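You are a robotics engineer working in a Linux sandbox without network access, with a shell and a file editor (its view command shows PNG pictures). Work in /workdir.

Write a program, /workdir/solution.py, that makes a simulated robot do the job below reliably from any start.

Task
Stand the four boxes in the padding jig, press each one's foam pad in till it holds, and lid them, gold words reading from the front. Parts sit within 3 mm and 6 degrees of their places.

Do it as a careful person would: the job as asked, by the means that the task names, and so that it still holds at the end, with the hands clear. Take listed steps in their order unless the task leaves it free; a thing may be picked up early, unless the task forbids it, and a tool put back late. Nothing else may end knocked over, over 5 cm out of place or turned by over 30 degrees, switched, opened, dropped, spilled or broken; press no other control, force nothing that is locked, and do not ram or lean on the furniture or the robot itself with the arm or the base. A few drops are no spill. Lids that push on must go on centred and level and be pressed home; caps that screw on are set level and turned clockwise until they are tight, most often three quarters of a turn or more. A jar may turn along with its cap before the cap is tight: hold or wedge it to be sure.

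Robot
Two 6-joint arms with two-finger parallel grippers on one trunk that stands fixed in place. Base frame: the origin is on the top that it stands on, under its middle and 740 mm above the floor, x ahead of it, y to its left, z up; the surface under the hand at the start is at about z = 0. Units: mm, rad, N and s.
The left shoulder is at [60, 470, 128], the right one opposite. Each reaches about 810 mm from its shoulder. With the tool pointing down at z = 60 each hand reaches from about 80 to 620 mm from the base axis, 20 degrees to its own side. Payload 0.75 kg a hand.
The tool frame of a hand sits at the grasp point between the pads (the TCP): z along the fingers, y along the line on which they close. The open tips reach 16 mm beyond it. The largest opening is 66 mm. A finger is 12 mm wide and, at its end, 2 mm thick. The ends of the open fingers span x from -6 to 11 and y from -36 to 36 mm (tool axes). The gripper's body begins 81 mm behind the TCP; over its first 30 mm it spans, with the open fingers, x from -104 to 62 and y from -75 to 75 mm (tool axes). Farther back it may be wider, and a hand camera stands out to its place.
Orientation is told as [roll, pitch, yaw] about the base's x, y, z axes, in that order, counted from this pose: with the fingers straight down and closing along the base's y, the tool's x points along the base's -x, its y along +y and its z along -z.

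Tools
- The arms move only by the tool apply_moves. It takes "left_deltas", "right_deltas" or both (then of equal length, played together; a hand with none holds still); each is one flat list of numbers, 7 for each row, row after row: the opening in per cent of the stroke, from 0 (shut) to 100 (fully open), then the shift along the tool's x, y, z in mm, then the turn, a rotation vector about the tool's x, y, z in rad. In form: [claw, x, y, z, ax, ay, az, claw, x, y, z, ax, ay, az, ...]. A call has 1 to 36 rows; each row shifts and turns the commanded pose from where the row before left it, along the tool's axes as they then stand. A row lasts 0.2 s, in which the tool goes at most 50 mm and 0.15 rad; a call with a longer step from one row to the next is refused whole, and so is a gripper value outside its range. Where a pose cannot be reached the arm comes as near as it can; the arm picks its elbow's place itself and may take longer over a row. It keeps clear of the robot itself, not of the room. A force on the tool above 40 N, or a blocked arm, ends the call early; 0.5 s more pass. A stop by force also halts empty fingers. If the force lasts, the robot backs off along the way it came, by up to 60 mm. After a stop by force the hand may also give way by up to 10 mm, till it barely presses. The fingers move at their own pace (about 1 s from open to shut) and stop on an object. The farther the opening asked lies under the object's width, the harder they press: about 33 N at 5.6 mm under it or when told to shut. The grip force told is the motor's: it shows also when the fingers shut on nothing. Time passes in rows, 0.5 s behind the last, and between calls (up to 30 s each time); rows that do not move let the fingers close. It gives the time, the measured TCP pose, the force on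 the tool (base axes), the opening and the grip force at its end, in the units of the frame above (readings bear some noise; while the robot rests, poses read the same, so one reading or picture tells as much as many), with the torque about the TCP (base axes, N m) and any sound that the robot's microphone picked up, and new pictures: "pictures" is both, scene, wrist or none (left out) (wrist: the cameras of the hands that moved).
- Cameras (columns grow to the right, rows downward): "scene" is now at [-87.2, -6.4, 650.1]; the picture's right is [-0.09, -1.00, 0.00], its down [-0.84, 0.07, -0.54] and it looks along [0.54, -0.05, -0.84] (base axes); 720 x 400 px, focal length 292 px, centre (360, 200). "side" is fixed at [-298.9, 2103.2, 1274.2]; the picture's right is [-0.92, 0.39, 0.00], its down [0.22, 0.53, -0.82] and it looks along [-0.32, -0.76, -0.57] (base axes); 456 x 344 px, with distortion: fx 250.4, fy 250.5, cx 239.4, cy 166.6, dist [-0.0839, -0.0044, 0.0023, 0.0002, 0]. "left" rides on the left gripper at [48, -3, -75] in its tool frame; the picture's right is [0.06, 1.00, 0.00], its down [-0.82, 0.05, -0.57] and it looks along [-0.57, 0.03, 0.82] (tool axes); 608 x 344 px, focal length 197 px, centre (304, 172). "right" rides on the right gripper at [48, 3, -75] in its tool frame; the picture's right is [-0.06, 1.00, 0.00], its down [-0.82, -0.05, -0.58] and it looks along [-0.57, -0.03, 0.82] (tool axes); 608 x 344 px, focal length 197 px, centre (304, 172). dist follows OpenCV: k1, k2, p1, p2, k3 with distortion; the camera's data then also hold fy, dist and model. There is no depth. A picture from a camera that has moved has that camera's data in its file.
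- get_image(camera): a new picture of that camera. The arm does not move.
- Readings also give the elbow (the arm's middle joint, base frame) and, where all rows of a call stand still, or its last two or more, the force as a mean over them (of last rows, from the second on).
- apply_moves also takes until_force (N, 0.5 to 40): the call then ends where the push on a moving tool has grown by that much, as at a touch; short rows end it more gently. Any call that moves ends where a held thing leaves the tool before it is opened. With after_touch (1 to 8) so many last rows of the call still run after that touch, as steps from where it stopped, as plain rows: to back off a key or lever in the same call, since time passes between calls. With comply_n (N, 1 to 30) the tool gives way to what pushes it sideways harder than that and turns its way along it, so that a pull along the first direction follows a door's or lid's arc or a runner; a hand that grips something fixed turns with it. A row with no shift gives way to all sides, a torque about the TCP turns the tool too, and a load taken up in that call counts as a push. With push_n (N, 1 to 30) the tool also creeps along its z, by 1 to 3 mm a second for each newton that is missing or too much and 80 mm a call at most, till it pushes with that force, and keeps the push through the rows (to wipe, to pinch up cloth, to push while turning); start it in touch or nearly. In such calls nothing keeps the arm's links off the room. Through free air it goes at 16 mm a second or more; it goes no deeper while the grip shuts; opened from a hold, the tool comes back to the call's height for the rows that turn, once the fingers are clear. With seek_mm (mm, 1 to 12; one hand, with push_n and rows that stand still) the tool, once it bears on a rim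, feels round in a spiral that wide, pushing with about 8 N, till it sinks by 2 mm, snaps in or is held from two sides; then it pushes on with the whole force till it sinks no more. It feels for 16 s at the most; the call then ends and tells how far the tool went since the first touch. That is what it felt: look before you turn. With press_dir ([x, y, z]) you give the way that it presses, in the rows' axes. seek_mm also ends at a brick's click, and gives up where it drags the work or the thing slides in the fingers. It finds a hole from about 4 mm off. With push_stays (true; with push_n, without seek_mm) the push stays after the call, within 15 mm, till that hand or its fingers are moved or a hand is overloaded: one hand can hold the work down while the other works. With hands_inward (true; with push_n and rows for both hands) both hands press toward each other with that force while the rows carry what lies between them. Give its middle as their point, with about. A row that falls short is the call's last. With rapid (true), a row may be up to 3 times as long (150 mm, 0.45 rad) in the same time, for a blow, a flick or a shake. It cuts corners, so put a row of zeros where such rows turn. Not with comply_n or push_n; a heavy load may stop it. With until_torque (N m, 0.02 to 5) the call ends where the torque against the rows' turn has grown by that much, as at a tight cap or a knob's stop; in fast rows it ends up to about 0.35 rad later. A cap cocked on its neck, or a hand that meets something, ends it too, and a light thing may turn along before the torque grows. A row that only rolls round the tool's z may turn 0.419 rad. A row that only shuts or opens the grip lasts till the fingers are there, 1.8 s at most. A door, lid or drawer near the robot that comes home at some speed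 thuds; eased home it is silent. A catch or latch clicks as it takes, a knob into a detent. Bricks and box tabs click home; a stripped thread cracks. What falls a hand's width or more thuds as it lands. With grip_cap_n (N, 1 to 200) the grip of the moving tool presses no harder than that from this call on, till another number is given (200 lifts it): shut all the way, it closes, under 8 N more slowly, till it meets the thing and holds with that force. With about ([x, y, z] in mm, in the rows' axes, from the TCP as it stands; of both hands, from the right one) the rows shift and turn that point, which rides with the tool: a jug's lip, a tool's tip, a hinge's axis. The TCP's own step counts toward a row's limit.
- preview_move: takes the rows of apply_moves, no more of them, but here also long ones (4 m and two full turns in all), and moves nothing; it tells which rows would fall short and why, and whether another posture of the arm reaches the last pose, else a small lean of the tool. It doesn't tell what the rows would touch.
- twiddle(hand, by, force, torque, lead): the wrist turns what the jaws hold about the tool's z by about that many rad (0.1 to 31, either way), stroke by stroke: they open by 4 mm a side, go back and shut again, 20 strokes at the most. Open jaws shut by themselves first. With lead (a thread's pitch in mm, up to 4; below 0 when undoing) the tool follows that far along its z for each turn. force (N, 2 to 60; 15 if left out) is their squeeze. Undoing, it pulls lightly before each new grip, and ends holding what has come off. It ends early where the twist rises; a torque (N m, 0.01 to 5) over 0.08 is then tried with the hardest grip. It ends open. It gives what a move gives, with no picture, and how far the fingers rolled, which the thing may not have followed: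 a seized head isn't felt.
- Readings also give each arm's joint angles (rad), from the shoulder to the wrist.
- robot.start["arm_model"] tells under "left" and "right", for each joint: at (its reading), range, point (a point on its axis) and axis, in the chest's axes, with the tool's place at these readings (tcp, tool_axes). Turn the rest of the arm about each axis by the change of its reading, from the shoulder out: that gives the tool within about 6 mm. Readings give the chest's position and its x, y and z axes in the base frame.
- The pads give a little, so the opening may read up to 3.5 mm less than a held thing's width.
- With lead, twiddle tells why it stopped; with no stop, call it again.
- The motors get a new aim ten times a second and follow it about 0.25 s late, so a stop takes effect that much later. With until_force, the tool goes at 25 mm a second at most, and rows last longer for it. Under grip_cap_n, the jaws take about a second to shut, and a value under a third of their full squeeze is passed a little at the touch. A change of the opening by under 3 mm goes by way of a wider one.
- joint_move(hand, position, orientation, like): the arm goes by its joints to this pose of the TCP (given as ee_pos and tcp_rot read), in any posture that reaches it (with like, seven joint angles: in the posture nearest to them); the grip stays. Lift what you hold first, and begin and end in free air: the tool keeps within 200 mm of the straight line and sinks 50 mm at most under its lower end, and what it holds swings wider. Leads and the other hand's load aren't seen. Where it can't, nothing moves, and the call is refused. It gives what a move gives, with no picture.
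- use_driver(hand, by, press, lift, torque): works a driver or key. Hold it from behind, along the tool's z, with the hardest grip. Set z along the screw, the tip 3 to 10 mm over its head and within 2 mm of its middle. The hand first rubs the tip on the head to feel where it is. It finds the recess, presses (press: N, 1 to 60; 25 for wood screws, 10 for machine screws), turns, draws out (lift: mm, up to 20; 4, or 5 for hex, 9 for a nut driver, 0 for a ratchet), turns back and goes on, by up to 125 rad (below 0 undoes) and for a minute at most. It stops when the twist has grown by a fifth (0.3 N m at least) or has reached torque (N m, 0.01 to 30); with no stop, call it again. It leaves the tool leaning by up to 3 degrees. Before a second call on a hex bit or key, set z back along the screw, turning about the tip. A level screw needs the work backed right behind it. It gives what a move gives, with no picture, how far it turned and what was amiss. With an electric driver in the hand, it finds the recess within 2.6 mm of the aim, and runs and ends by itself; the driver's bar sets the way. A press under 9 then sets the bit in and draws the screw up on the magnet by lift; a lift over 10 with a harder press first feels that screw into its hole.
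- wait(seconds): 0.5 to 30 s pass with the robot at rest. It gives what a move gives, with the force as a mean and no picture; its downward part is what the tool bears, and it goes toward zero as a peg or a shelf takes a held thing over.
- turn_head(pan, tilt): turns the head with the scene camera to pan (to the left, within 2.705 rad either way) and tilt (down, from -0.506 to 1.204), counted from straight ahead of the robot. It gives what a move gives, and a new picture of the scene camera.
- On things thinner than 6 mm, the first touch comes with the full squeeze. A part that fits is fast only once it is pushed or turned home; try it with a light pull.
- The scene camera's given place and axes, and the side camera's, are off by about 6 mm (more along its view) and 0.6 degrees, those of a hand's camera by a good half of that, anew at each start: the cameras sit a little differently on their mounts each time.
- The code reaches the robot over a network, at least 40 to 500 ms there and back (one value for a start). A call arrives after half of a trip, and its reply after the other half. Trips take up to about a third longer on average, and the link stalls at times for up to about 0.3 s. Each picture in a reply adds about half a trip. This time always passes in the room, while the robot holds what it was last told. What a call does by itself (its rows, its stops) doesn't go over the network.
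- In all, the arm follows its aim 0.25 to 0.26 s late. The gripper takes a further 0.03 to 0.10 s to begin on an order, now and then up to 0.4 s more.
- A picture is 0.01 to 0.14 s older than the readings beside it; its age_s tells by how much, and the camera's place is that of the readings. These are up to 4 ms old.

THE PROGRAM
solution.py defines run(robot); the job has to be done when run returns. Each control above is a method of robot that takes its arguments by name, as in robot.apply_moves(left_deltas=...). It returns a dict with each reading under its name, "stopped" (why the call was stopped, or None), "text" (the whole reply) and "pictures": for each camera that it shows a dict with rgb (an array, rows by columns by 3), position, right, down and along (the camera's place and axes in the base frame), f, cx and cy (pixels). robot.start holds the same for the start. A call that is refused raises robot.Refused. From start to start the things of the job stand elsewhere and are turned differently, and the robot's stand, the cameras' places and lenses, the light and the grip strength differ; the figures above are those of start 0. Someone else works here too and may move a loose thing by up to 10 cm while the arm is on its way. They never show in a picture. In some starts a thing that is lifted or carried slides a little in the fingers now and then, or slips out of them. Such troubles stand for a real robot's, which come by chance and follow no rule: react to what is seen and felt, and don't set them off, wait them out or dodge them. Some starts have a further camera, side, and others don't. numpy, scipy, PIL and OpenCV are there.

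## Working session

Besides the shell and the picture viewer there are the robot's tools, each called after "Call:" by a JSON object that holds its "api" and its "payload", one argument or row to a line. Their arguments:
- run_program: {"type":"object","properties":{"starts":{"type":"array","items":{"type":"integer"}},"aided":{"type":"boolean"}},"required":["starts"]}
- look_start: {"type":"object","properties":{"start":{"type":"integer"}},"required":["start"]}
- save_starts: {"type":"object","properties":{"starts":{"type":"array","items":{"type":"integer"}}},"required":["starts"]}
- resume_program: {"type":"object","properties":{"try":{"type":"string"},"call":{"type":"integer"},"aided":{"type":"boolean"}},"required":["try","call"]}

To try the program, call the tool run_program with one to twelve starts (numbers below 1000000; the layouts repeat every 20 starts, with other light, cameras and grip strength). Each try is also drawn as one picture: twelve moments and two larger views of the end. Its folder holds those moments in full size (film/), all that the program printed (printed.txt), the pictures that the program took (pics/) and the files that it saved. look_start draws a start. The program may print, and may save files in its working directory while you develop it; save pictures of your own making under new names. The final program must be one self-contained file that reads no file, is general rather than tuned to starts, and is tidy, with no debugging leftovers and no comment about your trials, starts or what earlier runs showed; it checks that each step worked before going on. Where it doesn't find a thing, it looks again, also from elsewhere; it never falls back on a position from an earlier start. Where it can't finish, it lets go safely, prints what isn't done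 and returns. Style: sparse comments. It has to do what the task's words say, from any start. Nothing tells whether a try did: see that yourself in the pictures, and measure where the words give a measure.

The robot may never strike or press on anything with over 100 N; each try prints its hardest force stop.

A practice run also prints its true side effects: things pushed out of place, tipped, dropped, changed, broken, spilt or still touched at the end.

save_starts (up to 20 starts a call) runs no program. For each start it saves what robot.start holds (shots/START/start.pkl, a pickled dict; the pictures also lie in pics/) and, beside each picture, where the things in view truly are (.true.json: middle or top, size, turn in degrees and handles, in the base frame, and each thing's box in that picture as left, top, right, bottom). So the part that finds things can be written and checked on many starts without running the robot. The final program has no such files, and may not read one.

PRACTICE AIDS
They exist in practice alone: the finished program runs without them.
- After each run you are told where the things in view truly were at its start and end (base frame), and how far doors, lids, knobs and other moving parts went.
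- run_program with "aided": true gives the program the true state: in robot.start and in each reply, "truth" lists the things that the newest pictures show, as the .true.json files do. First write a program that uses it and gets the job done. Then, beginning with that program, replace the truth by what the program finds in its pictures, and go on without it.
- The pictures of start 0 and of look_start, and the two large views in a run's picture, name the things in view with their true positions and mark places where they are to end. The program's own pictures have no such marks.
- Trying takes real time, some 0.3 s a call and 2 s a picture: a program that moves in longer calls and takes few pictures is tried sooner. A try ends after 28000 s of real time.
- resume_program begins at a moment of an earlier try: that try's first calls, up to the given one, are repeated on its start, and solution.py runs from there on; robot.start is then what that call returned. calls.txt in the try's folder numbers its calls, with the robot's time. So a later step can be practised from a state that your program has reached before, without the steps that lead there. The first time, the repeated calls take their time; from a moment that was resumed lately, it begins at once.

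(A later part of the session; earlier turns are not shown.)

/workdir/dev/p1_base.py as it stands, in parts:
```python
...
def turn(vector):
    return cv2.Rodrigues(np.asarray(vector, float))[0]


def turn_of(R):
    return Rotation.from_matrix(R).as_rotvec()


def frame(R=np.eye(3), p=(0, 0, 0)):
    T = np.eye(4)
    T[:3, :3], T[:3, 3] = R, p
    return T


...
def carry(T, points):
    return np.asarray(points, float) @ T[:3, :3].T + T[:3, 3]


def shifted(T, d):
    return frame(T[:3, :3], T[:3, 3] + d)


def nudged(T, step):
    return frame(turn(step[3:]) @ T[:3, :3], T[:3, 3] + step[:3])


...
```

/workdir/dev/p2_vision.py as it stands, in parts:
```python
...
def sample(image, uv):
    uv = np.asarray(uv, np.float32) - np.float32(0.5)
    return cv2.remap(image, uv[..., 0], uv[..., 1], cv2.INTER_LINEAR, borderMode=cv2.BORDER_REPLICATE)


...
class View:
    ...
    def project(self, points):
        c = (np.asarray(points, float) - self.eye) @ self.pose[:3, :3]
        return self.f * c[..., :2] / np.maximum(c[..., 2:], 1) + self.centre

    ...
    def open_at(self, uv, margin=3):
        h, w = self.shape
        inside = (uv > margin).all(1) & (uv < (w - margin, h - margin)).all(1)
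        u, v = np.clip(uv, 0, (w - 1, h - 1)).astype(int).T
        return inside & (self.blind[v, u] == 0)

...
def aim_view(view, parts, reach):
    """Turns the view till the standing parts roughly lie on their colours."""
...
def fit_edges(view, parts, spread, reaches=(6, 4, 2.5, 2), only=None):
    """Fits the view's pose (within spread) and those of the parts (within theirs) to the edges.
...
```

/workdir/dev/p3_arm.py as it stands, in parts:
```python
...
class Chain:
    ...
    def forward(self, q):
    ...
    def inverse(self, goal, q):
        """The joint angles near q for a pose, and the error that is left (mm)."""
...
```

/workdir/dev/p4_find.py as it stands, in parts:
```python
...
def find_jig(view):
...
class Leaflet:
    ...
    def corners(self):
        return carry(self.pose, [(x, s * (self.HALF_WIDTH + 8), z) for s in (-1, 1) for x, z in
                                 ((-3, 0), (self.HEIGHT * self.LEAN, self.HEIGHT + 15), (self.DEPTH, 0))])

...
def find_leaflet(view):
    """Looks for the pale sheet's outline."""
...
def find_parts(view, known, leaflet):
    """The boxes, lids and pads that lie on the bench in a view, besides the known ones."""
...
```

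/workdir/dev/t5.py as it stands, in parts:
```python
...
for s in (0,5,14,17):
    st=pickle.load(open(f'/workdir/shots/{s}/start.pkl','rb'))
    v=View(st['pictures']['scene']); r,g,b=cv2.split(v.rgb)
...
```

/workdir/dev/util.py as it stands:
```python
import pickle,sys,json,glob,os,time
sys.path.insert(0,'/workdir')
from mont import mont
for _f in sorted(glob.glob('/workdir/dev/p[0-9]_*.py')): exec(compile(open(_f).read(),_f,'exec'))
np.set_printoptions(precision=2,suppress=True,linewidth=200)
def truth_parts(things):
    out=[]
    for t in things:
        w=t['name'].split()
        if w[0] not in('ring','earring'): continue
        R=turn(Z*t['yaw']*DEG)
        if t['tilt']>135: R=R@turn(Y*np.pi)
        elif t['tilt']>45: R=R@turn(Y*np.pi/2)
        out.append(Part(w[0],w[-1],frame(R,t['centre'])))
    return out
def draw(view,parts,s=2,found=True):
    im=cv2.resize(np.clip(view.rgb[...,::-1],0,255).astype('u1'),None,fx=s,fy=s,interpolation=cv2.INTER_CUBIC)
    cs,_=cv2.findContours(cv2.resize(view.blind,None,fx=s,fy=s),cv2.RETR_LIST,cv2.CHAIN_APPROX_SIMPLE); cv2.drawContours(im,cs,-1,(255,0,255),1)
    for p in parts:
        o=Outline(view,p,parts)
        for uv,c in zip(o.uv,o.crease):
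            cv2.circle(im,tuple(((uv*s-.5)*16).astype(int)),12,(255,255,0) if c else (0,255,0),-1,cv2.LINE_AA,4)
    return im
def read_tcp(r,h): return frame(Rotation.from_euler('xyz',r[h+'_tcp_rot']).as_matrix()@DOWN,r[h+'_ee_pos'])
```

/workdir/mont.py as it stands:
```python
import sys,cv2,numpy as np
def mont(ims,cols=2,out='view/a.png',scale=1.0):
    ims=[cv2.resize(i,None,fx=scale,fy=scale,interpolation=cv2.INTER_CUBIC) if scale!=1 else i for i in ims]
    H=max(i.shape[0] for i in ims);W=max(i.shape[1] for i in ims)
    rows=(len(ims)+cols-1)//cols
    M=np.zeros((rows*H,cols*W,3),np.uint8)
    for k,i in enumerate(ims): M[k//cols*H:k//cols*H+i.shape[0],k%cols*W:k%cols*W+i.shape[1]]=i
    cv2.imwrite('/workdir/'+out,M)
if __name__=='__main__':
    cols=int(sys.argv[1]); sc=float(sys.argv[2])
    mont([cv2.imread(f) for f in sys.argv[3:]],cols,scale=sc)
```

```bash
cd /workdir; cat > solution.py <<'EOF'
import glob,pickle,sys
for _f in sorted(glob.glob('/workdir/dev/p[0-4]_*.py')): exec(compile(open(_f).read(),_f,'exec'))
def run(robot):
  LOG=[]
  try:
    h='left'
    ch=Chain(robot.start['arm_model'][h],frame(np.eye(3),robot.start['chest position']))
    r=robot.joint_move(hand=h,position=[300,150,200],orientation=[0,0,0])
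    S={'cmd':frame(DOWN,[300,150,200])}
    def play(tag,poses,**k):
        rows=[]
        for T in poses:
            d=inv(S['cmd'])@T; rows+=[100,*d[:3,3],*turn_of(d[:3,:3])]; S['cmd']=T
        r=robot.apply_moves(left_deltas=[float(x) for x in rows],**k); LOG.append((tag,S['cmd'],r)); return r
    def line(A,B,n): return [nudged(A,gap(A,B)*(i+1)/n) for i in range(n)]
    q=np.array(r[h+'_joint angles'])[JOINTS]
    rng=np.random.default_rng(0)
    for base in ([355,-5,80],[270,85,80]):
        play('go',line(S['cmd'],frame(DOWN,np.add(base,[0,0,30])),10))
        for method in ('dir','dither','plain'):
            for i in range(6):
                G=frame(turn(Z*rng.uniform(-1.5,1.5)*DEG)@DOWN,np.add(base,[*rng.uniform(-3,3,2),0]))
                q,_=ch.inverse(G,q); J=ch.forward(q)[1]
                s=np.sign(np.linalg.solve(J,[0,0,-1,0,0,0])); s[[0,3,5]]=1
                if method=='dir':
                    pre=nudged(G,-J@(s*np.array([15,45,40,20,25,35])*1e-3))
                    path=line(S['cmd'],pre,3)+[pre]+line(pre,G,4)
                elif method=='plain':
                    pre=shifted(G,25*Z)
                    path=line(S['cmd'],pre,3)+[pre]+line(pre,G,4)
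                else:
                    a=J@(s*np.array([10,22,22,12,14,20])*1e-3)
                    path=line(S['cmd'],G,2)+[nudged(G,-a*f) for f in (1,1,-.85,-.85,.7,.7,-.55,-.55,.4,.4,-.25,-.25,.1,.1,0)]
                play(method,path,pictures='wrist')
                play(method+'down',line(G,shifted(G,-12*Z),4),pictures='wrist')
  finally:
    pickle.dump((robot.start,LOG),open('log.pkl','wb'))
EOF
```

```text
(no output)
```

Call:
{"api": "run_program", "payload": {
  "starts": [0],
  "aided": true
}}

```text
start 0: the program ran to its end; ended at 178 s after 75 calls; force stops 0; side effects: none; picture: runs/006_start0/film.png
truly, at the start (base frame, mm): ring box middle [138.0, 111.0, 17.0], turned -109.0 degrees; ring box lid middle [176.0, -97.0, 10.0], turned 91.0 degrees; ring box middle [235.0, 388.0, 17.0], turned -81.0 degrees; ring box lid middle [148.0, -273.0, 10.0], turned 0.0 degrees; earring box middle [362.0, 189.0, 14.0], turned -86.0 degrees; earring box lid middle [393.0, -210.0, 8.0], turned -91.0 degrees; earring box middle [365.0, 413.0, 25.0], turned 113.0 degrees; earring box lid middle [368.0, -337.0, 8.0], turned 115.0 degrees; ring pad middle [185.0, 234.0, 9.0], turned -121.0 degrees; ring pad middle [130.0, -26.0, 9.0], turned -97.0 degrees; earring pad middle [387.0, 314.0, 8.0], turned 30.0 degrees; earring pad middle [361.0, -114.0, 8.0], turned -91.0 degrees; leaflet middle [567.0, 129.0, 133.0], turned -98.0 degrees; clamp frame middle [334.0, 538.0, 16.0], turned 0.0 degrees; frame rest middle [334.0, 538.0, 6.0], turned -90.0 degrees
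truly, at the end (base frame, mm): ring box middle [138.0, 111.0, 17.0], turned -109.0 degrees; ring box lid middle [176.0, -97.0, 10.0], turned 91.0 degrees; ring box middle [235.0, 388.0, 17.0], turned -81.0 degrees; ring box lid middle [148.0, -273.0, 10.0], turned 0.0 degrees; earring box middle [362.0, 189.0, 14.0], turned -86.0 degrees; earring box lid middle [393.0, -210.0, 8.0], turned -91.0 degrees; earring box middle [365.0, 413.0, 25.0], turned 113.0 degrees; earring box lid middle [368.0, -337.0, 8.0], turned 115.0 degrees; ring pad middle [185.0, 234.0, 9.0], turned -121.0 degrees; ring pad middle [130.0, -26.0, 9.0], turned -97.0 degrees; earring pad middle [387.0, 314.0, 8.0], turned 30.0 degrees; earring pad middle [361.0, -114.0, 8.0], turned -91.0 degrees; leaflet middle [567.0, 129.0, 133.0], turned -98.0 degrees; clamp frame middle [334.0, 538.0, 16.0], turned 0.0 degrees; frame rest middle [334.0, 538.0, 6.0], turned -90.0 degrees
```

```bash
cd /workdir/dev; cat t1.py | head -40; cat > t6.py <<'EOF'
from util import *
st,L=pickle.load(open('/workdir/runs/006_start0/log.pkl','rb'))
print(L[1][2].keys()); print(L[1][2]['truth'][:2]); print(L[1][2]['text'])
for tag,cmd,r in L:
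    T=read_tcp(r,'left'); g=gap(cmd,T)
    print(tag.ljust(10),g[:3],g[3:]/DEG, np.array(r['left_ft_force']))
EOF
python3 t6.py
```

```text
from util import *
st,L=pickle.load(open('/workdir/runs/003_start0/log.pkl','rb'))
pics=[(tag,c,p,r) for tag,k,r in L for c,p in r.get('pictures',{}).items()]
parts=truth_parts(st['truth'])
jig=Part('','jig',frame(turn(-Z*np.pi/2),(309,37,7))); parts.append(jig)
ims=[]
for i,(tag,c,p,r) in enumerate(pics):
    if i in(17,19,21): continue
    t=time.time()
    v=View(p); T0=v.pose
    if c!='scene':
        cv2.fillPoly(v.blind,[np.array([(250,122),(250,160),(205,344),(0,344),(0,138),(100,150)]),np.array([(362,126),(362,160),(405,344),(608,344),(608,158),(500,165)])],1)
        aim_view(v,parts,24)
    jig.spread=np.array([5,5,0,0,0,.05]) if i==0 else np.zeros(6)
    fit_edges(v,parts,np.array([8,8,8,.06,.06,.06]))
    g=gap(T0,v.pose)
    print(i,tag,g[:3],g[3:]/DEG,v.doubt[:3],v.doubt[3:]/DEG,round(time.time()-t,2))
    if i==0: print(jig.p,turn_of(jig.R)/DEG)
    if i in(0,2,4,8,12,15): ims.append(draw(v,parts,1.5)[:420,100:820] if i else draw(v,parts,2)[240:660,300:1020])
mont(ims,2)
dict_keys(['stopped', 'text', 't', 'left_ee_pos', 'left_tcp_rot', 'left_ft_force', 'left_wrist_torque', 'left_gripper_width', 'left_grip_force', 'left_joint angles', 'left_elbow', 'left hand out of reach, approached as far as the arm can', 'right_ee_pos', 'right_tcp_rot', 'right_ft_force', 'right_wrist_torque', 'right_gripper_width', 'right_grip_force', 'right_joint angles', 'right_elbow', "left joints allow a turn about the tool's z of", 'chest position', 'chest axes', 'head pan, tilt', 'truth', 'pictures'])
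[{'name': 'ring box', 'centre': [138.0, 111.0, 17.0], 'size': [50.0, 50.0, 34.0], 'yaw': -109.0, 'tilt': 0, 'foot_top_z': [0.0, 34.0]}, {'name': 'ring box lid', 'centre': [176.0, -97.0, 10.0], 'size': [55.0, 55.0, 20.0], 'yaw': 91.0, 'tilt': 0, 'foot_top_z': [0.0, 20.0]}]
t: 5.4
left_ee_pos: [333.1, 83.6, 132.2]
left_tcp_rot: [0.004, -0.007, 0.026]
left_ft_force: [0.8, 2.8, 1.3]
left_wrist_torque: [-0.3, 0.01, 0.05]
left_gripper_width: 66.0
left_grip_force: 0.0
left_joint angles: [0.958, 0.419, 0.0, 1.306, -0.007, 1.417, 0.984]
left_elbow: [161.1, 325.0, 378.0]
left hand out of reach, approached as far as the arm can: row 8 (row 8: the arm would meet the other arm; short by 5.0 mm and 0.0 rad)
right_ee_pos: [359.4, -41.0, 211.0]
right_tcp_rot: [-0.019, 0.007, -0.012]
right_ft_force: [0.5, -3.3, -0.9]
right_wrist_torque: [0.02, -0.01, 0.06]
right_gripper_width: 65.5
right_grip_force: 0.0
right_joint angles: [0.963, 0.724, 0.0, 0.515, -0.005, 1.923, 0.974]
right_elbow: [199.0, -270.0, 313.0]
left joints allow a turn about the tool's z of: [4.014, -1.92]
chest position: [-0.1, -0.2, 127.9]
chest axes: [[1.0, 0.0, 0.0], [0.0, 1.0, 0.0], [0.0, 0.0, 1.0]]
head pan, tilt: [-0.087, 0.997]
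go         [-24.   93.5  44.6] [0.8  0.35 1.49] [-2.6 10.5  1.9]
dir        [-20.52  91.35  52.2 ] [ 0.24 -0.4   1.08] [0.8 2.8 1.3]
dirdown    [-24.72  88.85  51.5 ] [ 0.23 -0.28  0.68] [0.1 2.6 3. ]
dir        [-25.18  89.22  49.3 ] [ 0.51 -0.24  0.36] [1.7 0.6 1.8]
dirdown    [-27.88  86.62  51.4 ] [ 0.28 -0.29 -0.04] [ 0.8 -0.5  2.1]
dir        [-22.68  90.44  51.2 ] [ 0.52 -0.11  0.77] [1.7 1.6 1.2]
dirdown    [-26.78  87.34  51.2 ] [ 0.29 -0.11  0.2 ] [ 1.2 -0.2  1. ]
dir        [-17.3   92.18  55.1 ] [ 0.14 -0.68  0.87] [2.  2.1 0.1]
dirdown    [-22.2   89.78  56.3 ] [-0.1  -0.69  0.36] [-0.2  1.1  1.2]
dir        [-20.7   90.62  55.7 ] [ 0.08 -0.8   0.42] [0.  1.5 1.4]
dirdown    [-24.5   87.42  57.5 ] [ 0.02 -0.8   0.13] [ 1.  -1.4  2.3]
dir        [-19.48  91.95  58.7 ] [-0.01 -0.8   0.4 ] [0.2 1.8 0.9]
dirdown    [-22.28  88.25  58.7 ] [-0.13 -0.69  0.11] [-0.3  0.5  1.7]
dither     [-19.54  91.13  52.3 ] [ 0.51 -0.29  0.72] [1.1 3.4 0.5]
ditherdown [-23.24  89.23  53.9 ] [ 0.06 -0.29  0.37] [0.6 1.  2.1]
dither     [-27.22  88.92  43.6 ] [ 1.21  0.38 -0.08] [-0.4  0.7 -2.3]
ditherdown [-26.22  86.82  50.8 ] [ 0.4  -0.12 -0.19] [ 0.9 -1.2  1.2]
dither     [-27.3   87.72  43.4 ] [ 0.8   0.29 -0.35] [ 0.4 -2.  -1.4]
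ditherdown [-26.3   86.52  49.8 ] [ 0.17 -0.11 -0.35] [ 1.8 -1.2  1.8]
dither     [-24.21  88.    47.2 ] [0.68 0.13 0.33] [1.4 0.4 0.3]
ditherdown [-25.61  86.9   49.1 ] [ 0.24 -0.22  0.16] [ 1.  -2.1  0.6]
dither     [-24.83  91.09  45.3 ] [0.97 0.24 0.23] [-0.5  3.  -1.8]
ditherdown [-23.33  88.49  53.3 ] [ 0.18 -0.28  0.35] [0.7 0.5 1.6]
dither     [-22.85  90.14  46.3 ] [0.8  0.13 0.54] [ 1.8  0.8 -0.9]
ditherdown [-23.25  87.54  51.8 ] [ 0.12 -0.4   0.14] [ 0.9 -0.2  1.2]
plain      [-25.64  87.7   45.6 ] [0.92 0.17 0.04] [ 2.3 -3.1  0. ]
plaindown  [-25.74  87.    49.8 ] [ 0.4  -0.12 -0.07] [ 1.5 -1.6  1. ]
plain      [-21.13  90.07  50.3 ] [ 0.4  -0.06  0.71] [1.  0.  1.9]
plaindown  [-24.33  88.07  53.1 ] [ 0.11 -0.23  0.2 ] [ 0.6 -0.4  1.5]
plain      [-22.23  89.25  49.1 ] [0.63 0.12 0.69] [1.3 0.7 0.5]
plaindown  [-26.13  87.35  50.7 ] [ 0.29 -0.11  0.18] [ 1.6 -1.7  1. ]
plain      [-23.56  88.06  46.6 ] [0.57 0.13 0.32] [ 1.3 -1.5  1. ]
plaindown  [-25.36  86.66  50.5 ] [ 0.23 -0.11  0.03] [ 1.8 -2.1  1.8]
plain      [-23.8   88.38  48.9 ] [ 0.57 -0.07  0.56] [1.3 0.1 0.9]
plaindown  [-25.9   87.08  51.9 ] [ 0.17 -0.35  0.27] [ 0.1 -1.6  0.5]
plain      [-20.66  91.25  55.2 ] [ 0.11 -0.52  0.78] [0.  1.1 1.5]
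plaindown  [-22.56  89.35  57.1 ] [-0.18 -0.63  0.49] [0.6 1.6 1.3]
go         [-24.6  85.4  48.3] [ 0.52 -0.12 -0.63] [ 1.9 -2.9  0.1]
dir        [-25.6  88.   56.9] [-0.12 -0.51 -0.43] [0.8 0.3 1.3]
dirdown    [-25.5  86.8  56.9] [-0.12 -0.51 -0.43] [ 0.6 -0.3  1.1]
dir        [-25.68  86.99  56.5 ] [-0.28 -0.69 -0.43] [-0.1 -0.7  1.9]
dirdown    [-26.18  87.29  56.6 ] [-0.28 -0.58 -0.43] [-0.1 -0.9  1.4]
dir        [-25.19  86.06  56.6 ] [-0.29 -0.63 -0.12] [-0.5 -0.6  0.9]
dirdown    [-25.69  86.76  57.5 ] [-0.29 -0.63 -0.12] [ 0.8 -0.2  1.6]
dir        [-26.39  87.07  57.5 ] [-0.11 -0.52 -0.36] [ 0.7 -0.4  2.2]
dirdown    [-26.19  86.47  56.8 ] [-0.11 -0.52 -0.36] [ 0.5 -0.1  1.4]
dir        [-26.95  86.81  55.3 ] [-0.24 -0.63 -0.3 ] [ 0.5 -1.2  1.7]
dirdown    [-27.05  86.31  56.3 ] [-0.24 -0.51 -0.19] [-0.3  0.   1.4]
dir        [-27.07  87.04  56.2 ] [-0.13 -0.51 -0.31] [ 0.7 -0.7  0.3]
dirdown    [-26.67  86.34  56.6 ] [-0.19 -0.57 -0.31] [0. 0. 0.]
dither     [-27.33  87.    49.8 ] [ 0.4  -0.   -0.22] [1.6 0.1 0.1]
ditherdown [-27.73  86.3   54.8 ] [-0.17 -0.4  -0.22] [-0.1 -1.2  1.1]
dither     [-28.72  87.93  49.9 ] [ 0.57 -0.   -0.18] [ 0.  -1.  -0.6]
ditherdown [-27.52  86.13  56.6 ] [-0.4  -0.57 -0.18] [-0.6  0.5  0.7]
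dither     [-28.36  88.05  50.5 ] [ 0.29 -0.11 -0.03] [-0.4  0.3 -0.1]
ditherdown [-27.36  85.95  56.6 ] [-0.39 -0.52 -0.37] [ 0.5 -0.7  1.1]
dither     [-28.98  87.49  49.6 ] [ 0.29 -0.12 -0.16] [-0.5 -1.4 -0.6]
ditherdown [-28.18  85.79  56.8 ] [-0.4  -0.52 -0.17] [-0.4  0.   1.1]
dither     [-29.21  87.43  51.2 ] [ 0.23 -0.12 -0.14] [-0.1  0.4 -0.4]
ditherdown [-28.01  85.83  56.6 ] [-0.52 -0.51 -0.15] [ 0.8 -1.3  0.9]
dither     [-27.99  86.43  48.8 ] [ 0.4  -0.11 -0.21] [1.2 0.1 0.6]
ditherdown [-27.69  85.63  56.1 ] [-0.28 -0.41 -0.21] [-0.1 -0.4  0.7]
plain      [-29.01  85.71  56.5 ] [-0.16 -0.4  -0.19] [-0.2  0.3  0.8]
plaindown  [-27.91  85.71  56.2 ] [-0.16 -0.4  -0.19] [ 0.9 -0.1  0.4]
plain      [-28.39  84.96  56.7 ] [-0.28 -0.41 -0.06] [ 0.1 -0.1  1. ]
plaindown  [-27.69  85.16  56.3 ] [-0.28 -0.41 -0.06] [-0.3 -0.3  1.6]
plain      [-28.14  85.86  56.1 ] [-0.41 -0.39 -0.27] [0.3 0.  0.9]
plaindown  [-27.54  85.76  56.8 ] [-0.53 -0.5  -0.27] [ 0.3 -0.4  2.3]
plain      [-27.38  87.31  56.2 ] [-0.28 -0.41 -0.28] [-0.5 -0.5  0.7]
plaindown  [-27.18  86.51  56.8 ] [-0.39 -0.52 -0.28] [0.3 0.1 1.1]
plain      [-28.24  85.3   56.5 ] [-0.39 -0.52 -0.22] [-0.1 -0.8  1.1]
plaindown  [-28.14  85.9   56.5 ] [-0.39 -0.52 -0.22] [ 1.1 -0.4  0.9]
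plain      [-27.56  85.81  56.1 ] [-0.29 -0.4  -0.12] [ 0.7 -0.7  1.4]
plaindown  [-27.86  86.21  56.4 ] [-0.52 -0.52 -0.12] [0.4 0.  1.4]
```

```bash
cd /workdir; sed -i "s|    r=robot.joint_move(hand=h,position=\[300,150,200\]|    robot.joint_move(hand='right',position=[230,-450,260],orientation=[0,0,0])\n    r=robot.joint_move(hand=h,position=[300,150,200]|" solution.py; grep -n joint_move solution.py
```

```text
8:    robot.joint_move(hand='right',position=[230,-450,260],orientation=[0,0,0])
9:    r=robot.joint_move(hand=h,position=[300,150,200],orientation=[0,0,0])
```

Call:
{"api": "run_program", "payload": {
  "starts": [4],
  "aided": true
}}

```text
start 4: the program ran to its end; ended at 167 s after 76 calls; force stops 0; side effects: none; picture: runs/007_start4/film.png
truly, at the start (base frame, mm): 
truly, at the end (base frame, mm):
```

```bash
cd /workdir/dev; cat > t6.py <<'EOF'
from util import *
st,L=pickle.load(open('/workdir/runs/007_start4/log.pkl','rb'))
v=View(st['pictures']['scene']); jig=find_jig(v); print(jig and jig.p)
R={}
ims=[]
for i,(tag,cmd,r) in enumerate(L):
    T=read_tcp(r,'left'); g=gap(cmd,T)
    if tag=='go': print(r['text'][-300:]); continue
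    v=View(r['pictures']['left']); T0=v.pose
    cv2.fillPoly(v.blind,[np.array([(250,122),(250,160),(205,344),(0,344),(0,138),(100,150)]),np.array([(362,126),(362,160),(405,344),(608,344),(608,158),(500,165)])],1)
    jig.spread=np.zeros(6)
    aim_view(v,[jig],24)
    fit_edges(v,[jig],np.array([8,8,8,.06,.06,.06]))
    Tt=v.pose@inv(T0)@T
    e=gap(cmd,Tt)
    R.setdefault((i>37,tag),[]).append(np.r_[g[:3],g[3:]/DEG,e[:3],e[3:]/DEG])
    if i in (1,40): ims.append(draw(v,[jig],1.5))
mont(ims,1)
for k,a in R.items():
    a=np.array(a); print(k); print('  mean',a.mean(0)); print('  sd  ',a.std(0))
EOF
python3 t6.py
```

```text
[316.07 -55.39   8.  ]
: 0.0
right_joint angles: [0.119, -0.607, 0.0, 2.014, 0.0, 1.747, 0.115]
right_elbow: [-61.0, -484.0, 408.1]
left joints allow a turn about the tool's z of: [4.014, -1.92]
chest position: [0.1, 0.1, 128.1]
chest axes: [[1.0, 0.0, 0.0], [0.0, 1.0, 0.0], [0.0, 0.0, 1.0]]
head pan, tilt: [0.021, 1.077]
.1
right_joint angles: [0.119, -0.609, 0.0, 2.016, -0.002, 1.747, 0.115]
right_elbow: [-62.0, -484.8, 408.0]
left joints allow a turn about the tool's z of: [4.014, -1.92]
chest position: [0.1, 0.1, 128.1]
chest axes: [[1.0, 0.0, 0.0], [0.0, 1.0, 0.0], [0.0, 0.0, 1.0]]
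head pan, tilt: [0.021, 1.077]
(False, 'dir')
  mean [ 0.39  2.31 -5.15  0.67  0.22 -0.01 -3.11 12.7  -5.25  2.54  0.83  2.2 ]
  sd   [1.   0.28 1.04 0.16 0.07 0.08 1.   0.39 1.01 0.16 0.07 0.09]
(False, 'dirdown')
  mean [ 0.01  2.13 -4.77  0.69  0.27  0.01 -3.37 12.66 -5.09  2.58  0.88  2.24]
  sd   [0.52 0.4  0.89 0.22 0.1  0.06 0.54 0.38 0.88 0.21 0.08 0.06]
(False, 'dither')
  mean [ -1.44   2.35 -16.43   1.52   0.84   0.09  -4.88  12.85 -16.71   3.41   1.44   2.3 ]
  sd   [0.9  0.88 2.4  0.25 0.14 0.12 0.87 0.89 2.39 0.25 0.17 0.11]
(False, 'ditherdown')
  mean [ -1.34   2.11 -13.45   1.31   0.76   0.08  -4.75  12.64 -13.81   3.19   1.36   2.31]
  sd   [0.57 0.54 2.65 0.24 0.15 0.11 0.68 0.58 2.75 0.24 0.15 0.12]
(False, 'plain')
  mean [ -1.22   1.45 -14.4    1.5    0.92  -0.04  -4.73  11.97 -14.58   3.4    1.53   2.17]
  sd   [1.   0.27 4.19 0.37 0.23 0.14 0.95 0.37 4.12 0.36 0.22 0.14]
(False, 'plaindown')
  mean [ -1.14   1.43 -12.43   1.38   0.79  -0.05  -4.53  12.   -12.72   3.26   1.42   2.18]
  sd   [0.84 0.64 3.95 0.37 0.26 0.12 0.86 0.58 3.82 0.36 0.24 0.11]
(True, 'dir')
  mean [ 0.37  1.44 -2.42  0.48  0.09 -0.14 -1.32 11.54 -1.86  2.61  0.83  2.23]
  sd   [0.68 0.45 0.53 0.11 0.04 0.11 2.21 0.36 0.83 0.23 0.43 0.12]
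(True, 'dirdown')
  mean [ 0.05  1.36 -2.58  0.54  0.17 -0.12 -0.58 11.64 -2.38  2.64  1.04  2.13]
  sd   [0.6  0.28 0.3  0.13 0.06 0.09 2.2  0.26 0.54 0.16 0.49 0.18]
(True, 'dither')
  mean [-2.36  2.05 -9.73  1.25  0.65  0.06 -5.27 12.11 -9.05  3.51  0.93  2.43]
  sd   [0.94 0.84 1.23 0.13 0.09 0.05 2.07 0.9  1.1  0.18 0.49 0.09]
(True, 'ditherdown')
  mean [-1.75  0.65 -3.38  0.5   0.22  0.05 -3.66 10.89 -2.88  2.67  0.86  2.38]
  sd   [0.48 0.4  0.53 0.12 0.11 0.08 1.97 0.48 0.31 0.17 0.46 0.11]
(True, 'plain')
  mean [-1.12  0.39 -2.35  0.48  0.18  0.12 -4.53 10.37 -1.53  2.73  0.52  2.6 ]
  sd   [0.8  0.42 0.77 0.18 0.04 0.1  1.67 0.34 1.74 0.32 0.58 0.41]
(True, 'plaindown')
  mean [-1.4   0.88 -2.3   0.47  0.19  0.1  -2.88 11.07 -1.72  2.68  0.62  2.58]
  sd   [0.65 0.55 0.67 0.18 0.02 0.08 2.43 0.5  0.8  0.22 0.52 0.41]
```

View /workdir/view/a.png

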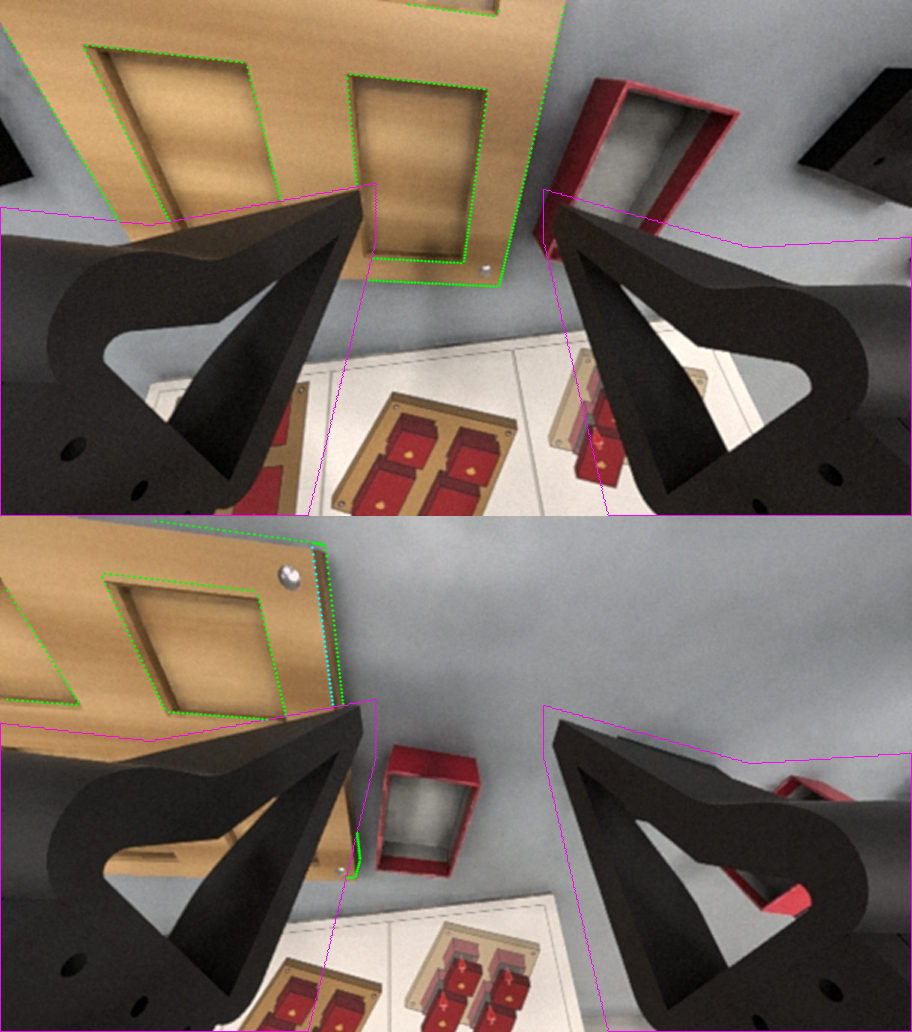

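```bash
cd /workdir/dev; cat > t7.py <<'EOF'
from util import *
st,L=pickle.load(open('/workdir/runs/007_start4/log.pkl','rb'))
ch=Chain(st['arm_model']['left'],frame(np.eye(3),st['chest position']))
np.set_printoptions(precision=1)
for i,(tag,cmd,r) in enumerate(L):
    T=read_tcp(r,'left'); q0=np.array(r['left_joint angles'])[JOINTS]
    q,_=ch.inverse(T,q0); qc,_=ch.inverse(cmd,q0)
    if tag=='go': print(np.linalg.solve(ch.forward(q)[1],[0,0,-1,0,0,0])*1e3); print(ch.forward(q)[1]/1e3*10)
    if tag[:3] in ('dir','pla'): print(tag.ljust(10),(q-qc)*1e3,gap(cmd,T)[:3])
print(st['arm_model']['left'])
EOF
python3 t7.py
```

```text
[ 0.  -0.3  3.9 -0.  -3.6 -0. ]
[[-4.7 -0.1 -1.  -1.7 -1.1 -0. ]
 [-3.   0.2  1.6 -1.1  1.7  0. ]
 [-0.  -5.6 -3.   0.   0.   0. ]
 [ 0.   0.   0.  -0.   0.   0. ]
 [ 0.   0.   0.   0.   0.  -0. ]
 [-0.   0.   0.  -0.  -0.   0. ]]
dir        [-1.8  5.9  8.1 -2.  -1.1 -4. ] [ 0.3  2.3 -5.7]
dirdown    [-1.   3.1  8.2 -2.1 -2.1 -1. ] [-0.   1.9 -4.2]
dir        [ 0.4  6.5 11.6 -5.5 -2.6 -0. ] [-0.5  2.4 -7.1]
dirdown    [ 0.1 10.5  1.  -4.1  7.4 -0.4] [-0.6  2.4 -6.1]
dir        [ -1.9  -4.1  23.7  -1.1 -12.1  -2.5] [-0.2  2.7 -4.8]
dirdown    [-1.2  0.4 12.7 -1.1 -5.5 -1.7] [-0.2  1.9 -4. ]
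dir        [-1.   2.6  8.8 -1.7 -0.8 -1.7] [-0.2  2.  -4.1]
dirdown    [-0.2  5.2  3.2 -1.7  2.2 -0.9] [-0.4  1.5 -3.9]
dir        [-2.3  4.8  4.9 -1.8  3.2  0. ] [ 0.4  2.5 -4.1]
dirdown    [-2.4  7.5  1.2 -1.1  6.9 -0.1] [ 0.2  2.6 -4.5]
dir        [-3.7 13.4 -8.1 -5.4  6.6 -2.6] [ 2.5  2.  -5.1]
dirdown    [-2.3  9.4  2.1 -4.3  2.4 -1.1] [ 1.   2.5 -5.9]
plain      [ 3.1 34.1  2.2  0.3  2.9  3.5] [ -3.1   1.6 -19.6]
plaindown  [ 1.6 29.9 -2.9  0.4  6.2  2.1] [ -2.2   1.7 -15.8]
plain      [ -1.   27.3 -14.   -0.4  13.6   2.3] [ -0.1   1.4 -11.1]
plaindown  [-0.5 22.6 -9.9 -1.  11.4  1.9] [-0.4  1.6 -9.7]
plain      [-0.1 31.6 -7.5 -1.   8.1 -2.2] [ -0.7   1.7 -15.4]
plaindown  [ 0.3 27.6 -6.4 -1.6  8.3 -0.7] [ -0.9   1.9 -13.5]
plain      [  0.1  38.5 -11.8  -0.6  11.4  -4.6] [ -1.    1.7 -17.9]
plaindown  [  0.1  36.3 -16.8  -0.8  15.   -4.6] [ -0.8   1.5 -15.2]
plain      [ 1.6 31.3 -7.3  0.8  7.6  1.1] [ -1.8   0.9 -15.3]
plaindown  [ 2.  27.7  0.3 -1.2  4.8  0.7] [ -2.3   2.  -15.5]
plain      [-0.6 11.7  1.9  0.   3.1 -1. ] [-0.6  1.5 -7.1]
plaindown  [  0.8  15.  -11.9  -1.7   8.8   0.5] [-0.2  0.  -4.9]
[ 0.   1.   1.9  0.  -2.9 -0. ]
[[-3.8 -0.2 -1.4 -1.7 -1.  -0. ]
 [-2.1  0.3  2.6 -0.9  1.8  0. ]
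 [-0.  -4.4 -2.8 -0.   0.1  0. ]
 [ 0.   0.   0.  -0.   0.   0. ]
 [ 0.   0.   0.   0.   0.  -0. ]
 [-0.   0.   0.   0.  -0.   0. ]]
dir        [-0.2  5.8 -1.8 -5.7  5.7  0.5] [ 0.6  1.3 -2. ]
dirdown    [-0.3  6.6 -2.4 -4.4  7.3  0.1] [ 0.3  1.4 -2.2]
dir        [-1.8  5.5  1.4 -2.6  2.  -5.4] [ 0.6  1.6 -2.8]
dirdown    [-0.8  8.2 -3.6 -1.7  7.  -2.6] [ 0.2  1.  -2.6]
dir        [-3.2  5.2 -1.4 -2.8  5.  -2.2] [ 1.3  1.7 -1.9]
dirdown    [-2.9  5.5  0.  -2.8  3.4 -1.8] [ 1.1  1.8 -2.4]
dir        [ 0.3  1.8  3.8 -2.7  3.4  0.1] [-0.6  1.9 -1.8]
dirdown    [-0.1  4.3  3.4 -0.8  2.1 -1. ] [-0.7  1.7 -2.8]
dir        [-1.2  7.9 -1.4 -2.   0.5 -5.8] [ 0.7  0.5 -3.1]
dirdown    [-0.4  7.6 -0.8 -1.7  3.9 -5. ] [-0.1  1.1 -3.1]
dir        [-0.6  1.5  8.1 -0.9 -4.3 -2.6] [-0.5  1.7 -2.9]
dirdown    [ 0.1  2.3  5.1 -0.9 -2.1 -1.9] [-0.6  1.2 -2.4]
plain      [ 3.9  6.2  1.9 -0.6 -0.6  2.8] [-1.8 -0.1 -3.3]
plaindown  [ 3.2  3.4  3.   0.4 -0.5  1.6] [-1.8  0.2 -2.3]
plain      [ 3.7  2.9  4.5  0.4 -1.5  5.5] [-2.1  0.3 -2.5]
plaindown  [ 3.8  4.1  4.5  0.4 -2.7  5.6] [-2.1  0.2 -3. ]
plain      [1.3 4.  0.6 0.7 0.4 5.4] [-0.8  0.1 -1.9]
plaindown  [ 1.6  3.   4.3  0.1 -1.5  3.9] [-1.2  0.8 -2.5]
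plain      [-1.   8.1 -3.4 -1.6  6.9  1.6] [ 0.3  1.  -2.6]
plaindown  [-0.4  6.2 -0.1 -1.6  5.4  2.4] [-0.3  1.5 -2.7]
plain      [ 3.9  7.6 -1.6 -2.5  5.1  7. ] [-1.5  0.2 -2.9]
plaindown  [ 3.5  3.   4.  -2.6  4.1  6.7] [-2.   1.5 -2.4]
plain      [ 2.3  4.6 -3.9 -4.1 10.8  6.8] [-0.8  0.9 -0.9]
plaindown  [ 2.1  4.1 -3.2 -3.3 11.1  6.3] [-1.   1.1 -0.9]
{'at': [0.98297, 0.73967, 0.0, 0.48869, 0.0014, 1.93086, 0.97826], 'range': [[-3.05433, 3.05433], [-1.81514, 1.22173], [0.0, 0.0], [0.03491, 3.10669], [-3.05433, 3.05433], [-1.8326, 2.19911], [-3.05433, 3.05433]], 'point': [[60.0, 470.0, -48.0], [60.0, 470.0, 0.0], [60.0, 470.0, 0.0], [196.5, 265.1, 181.5], [301.0, 108.4, 248.7], [353.2, 30.0, 282.2], [352.1, 31.4, 177.5]], 'axis': [[0.0, 0.0, -1.0], [0.8322, 0.5545, 0.0], [0.0, 0.0, 0.0], [0.8322, 0.5545, 0.0], [-0.5223, 0.7838, -0.3358], [0.8324, 0.5542, -0.0013], [0.0108, -0.0139, 0.9998]], 'slides': [False, False, False, False, False, False, False], 'tcp': [351.2, 32.8, 82.5], 'tool_axes': [[-0.9999, 0.0044, 0.0101], [0.0045, 0.9999, 0.0139], [-0.01, 0.0139, -0.9999]]}
```

```bash
cd /workdir/dev; cat > t8.py <<'EOF'
from util import *
lids=[];pads=[]
for s in range(20):
    S=pickle.load(open(f'/workdir/shots/{s}/start.pkl','rb'))
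    f=f'/workdir/shots/{s}/pics/000_scene.true.json'
    if not os.path.exists(f): continue
    d=json.load(open(f)); d=d if isinstance(d,list) else d.get('things')
    parts=truth_parts(d)
    if not parts: continue
    for h in('right','left'):
        v=View(S['pictures'][h])
        cv2.fillPoly(v.blind,[np.array([(250,122),(250,160),(205,344),(0,344),(0,138),(100,150)]),np.array([(362,126),(362,160),(405,344),(608,344),(608,158),(500,165)])],1)
        try: aim_view(v,parts,24); fit_edges(v,parts,np.array([8,8,8,.06,.06,.06]))
        except Exception as e: print(s,h,e); continue
        for p in parts:
            if p.kind!='box' and p.found>.7 and v.open_at(v.project(p.corners())).all():
                x,y=np.meshgrid(np.arange(-30,30,.4),np.arange(30,-30,-.4))
                uv=v.project(carry(p.pose,np.stack([x,y,0*x+p.half[2]],-1)))
                im=sample(v.rgb,uv)[...,::-1]*(3 if p.kind=='pad' else 1)
                im=np.clip(im,0,255).astype('u1'); cv2.putText(im,f'{s}{p.style[0]}',(2,12),0,.45,(255,255,0))
                (lids if p.kind=='lid' else pads).append(im)
print(len(lids),len(pads))
mont(lids[:21]+pads[:14],7)
EOF
python3 t8.py
```

```text
12 43
```

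View /workdir/view/a.png

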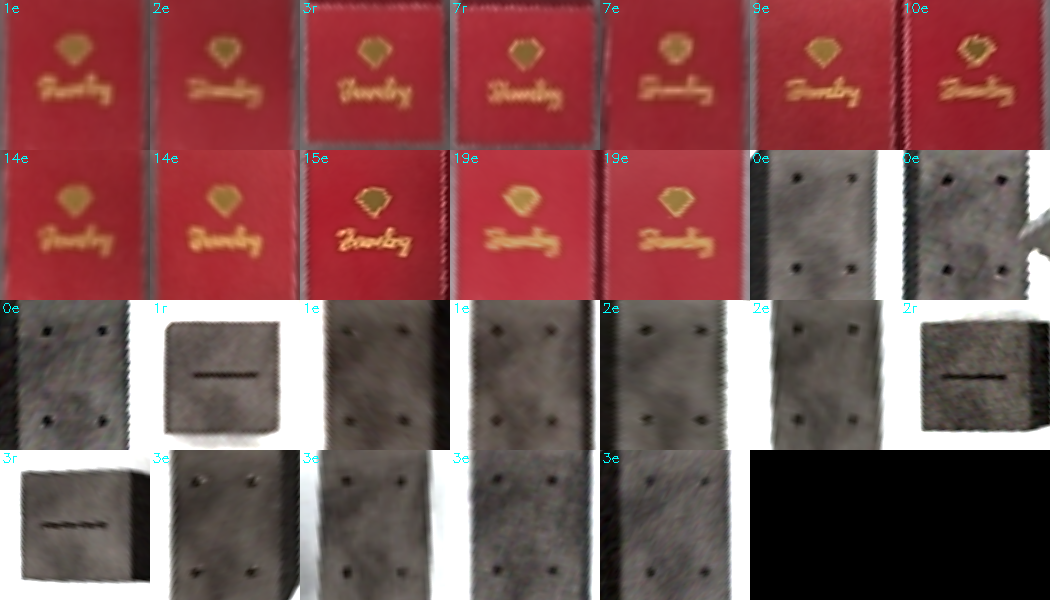

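```bash
cd /workdir/dev; cat > t9.py <<'EOF'
from util import *
def sdf(p,pts):
    d=abs(carry(inv(p.pose),pts))-p.half
    return np.linalg.norm(np.maximum(d,0),axis=1)+np.minimum(d.max(1),0)
SH={'l':np.array([60,470.]),'r':np.array([60,-470.])}
ims=[]
for s in range(20):
    S=pickle.load(open(f'/workdir/shots/{s}/start.pkl','rb'))
    v=View(S['pictures']['scene']); jig=find_jig(v); lf=find_leaflet(v)
    d=json.load(open(f'/workdir/shots/{s}/pics/000_scene.true.json')); d=d if isinstance(d,list) else d.get('things')
    parts=truth_parts(d or [])
    if jig is None: print(s,'nojig'); continue
    if not parts: parts=find_parts(v,[jig],lf)
    im=np.full((300,480,3),255,'u1')
    px=lambda P:np.c_[240-P[:,1]*.5,290-P[:,0]*.5].astype(np.int32)
    for h in SH: cv2.circle(im,tuple(px(SH[h][None])[0].tolist()),int(565*.5),(200,200,200),1)
    for p in [jig]+parts:
        cv2.fillConvexPoly(im,cv2.convexHull(px(p.corners())),{'jig':(100,180,220),'box':(0,0,200),'lid':(150,100,255),'pad':(30,30,30)}[p.kind])
    for n,x,y in POCKETS:
        c=carry(jig.pose,[x,y,0]); cv2.circle(im,tuple(px(c[None])[0].tolist()),3,(0,0,0),-1)
    if lf: cv2.polylines(im,[cv2.convexHull(px(lf.corners()))],1,(0,160,0))
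    cv2.circle(im,(240,290),20,(90,90,90),-1); cv2.putText(im,str(s),(5,20),0,.7,(0,0,0))
    ims.append(cv2.resize(im,None,fx=.7,fy=.7,interpolation=cv2.INTER_AREA))
mont(ims,4)
EOF
python3 t9.py
```

```text
Traceback (most recent call last):
  File "/workdir/dev/t9.py", line 10, in <module>
    d=json.load(open(f'/workdir/shots/{s}/pics/000_scene.true.json')); d=d if isinstance(d,list) else d.get('things')
                ~~~~^^^^^^^^^^^^^^^^^^^^^^^^^^^^^^^^^^^^^^^^^^^^^^^^
FileNotFoundError: [Errno 2] No such file or directory: '/workdir/shots/4/pics/000_scene.true.json'
```

View /workdir/view/a.png

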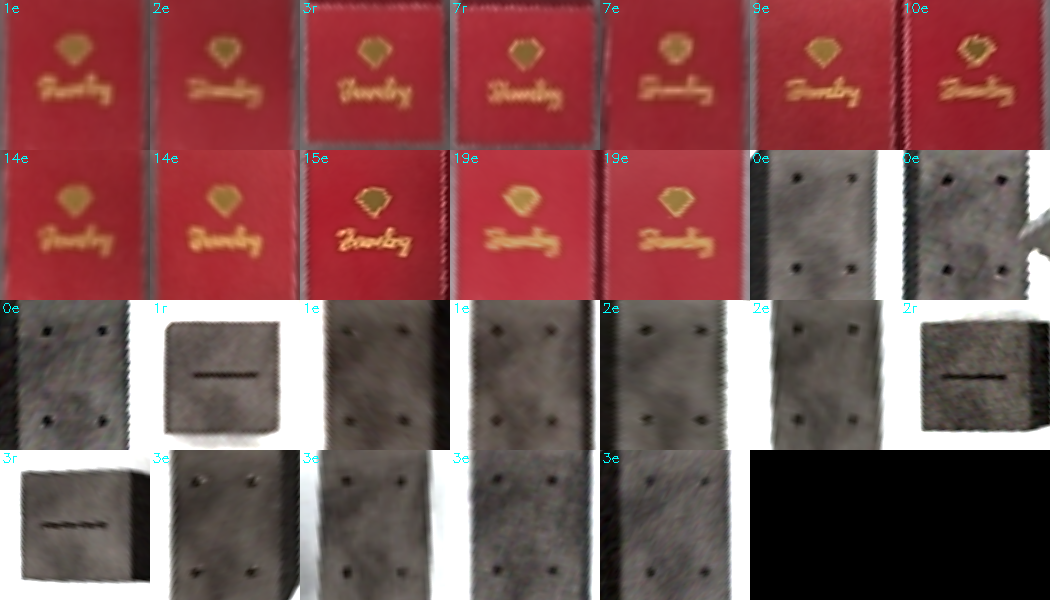

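```bash
cd /workdir/dev; sed -i "s|    d=json.load(open(f'/workdir/shots/{s}/pics/000_scene.true.json')); d=d if isinstance(d,list) else d.get('things')|    f=f'/workdir/shots/{s}/pics/000_scene.true.json'; d=json.load(open(f)) if os.path.exists(f) else []; d=d if isinstance(d,list) else d.get('things')|" t9.py; python3 t9.py
```

```text
(no output)
```

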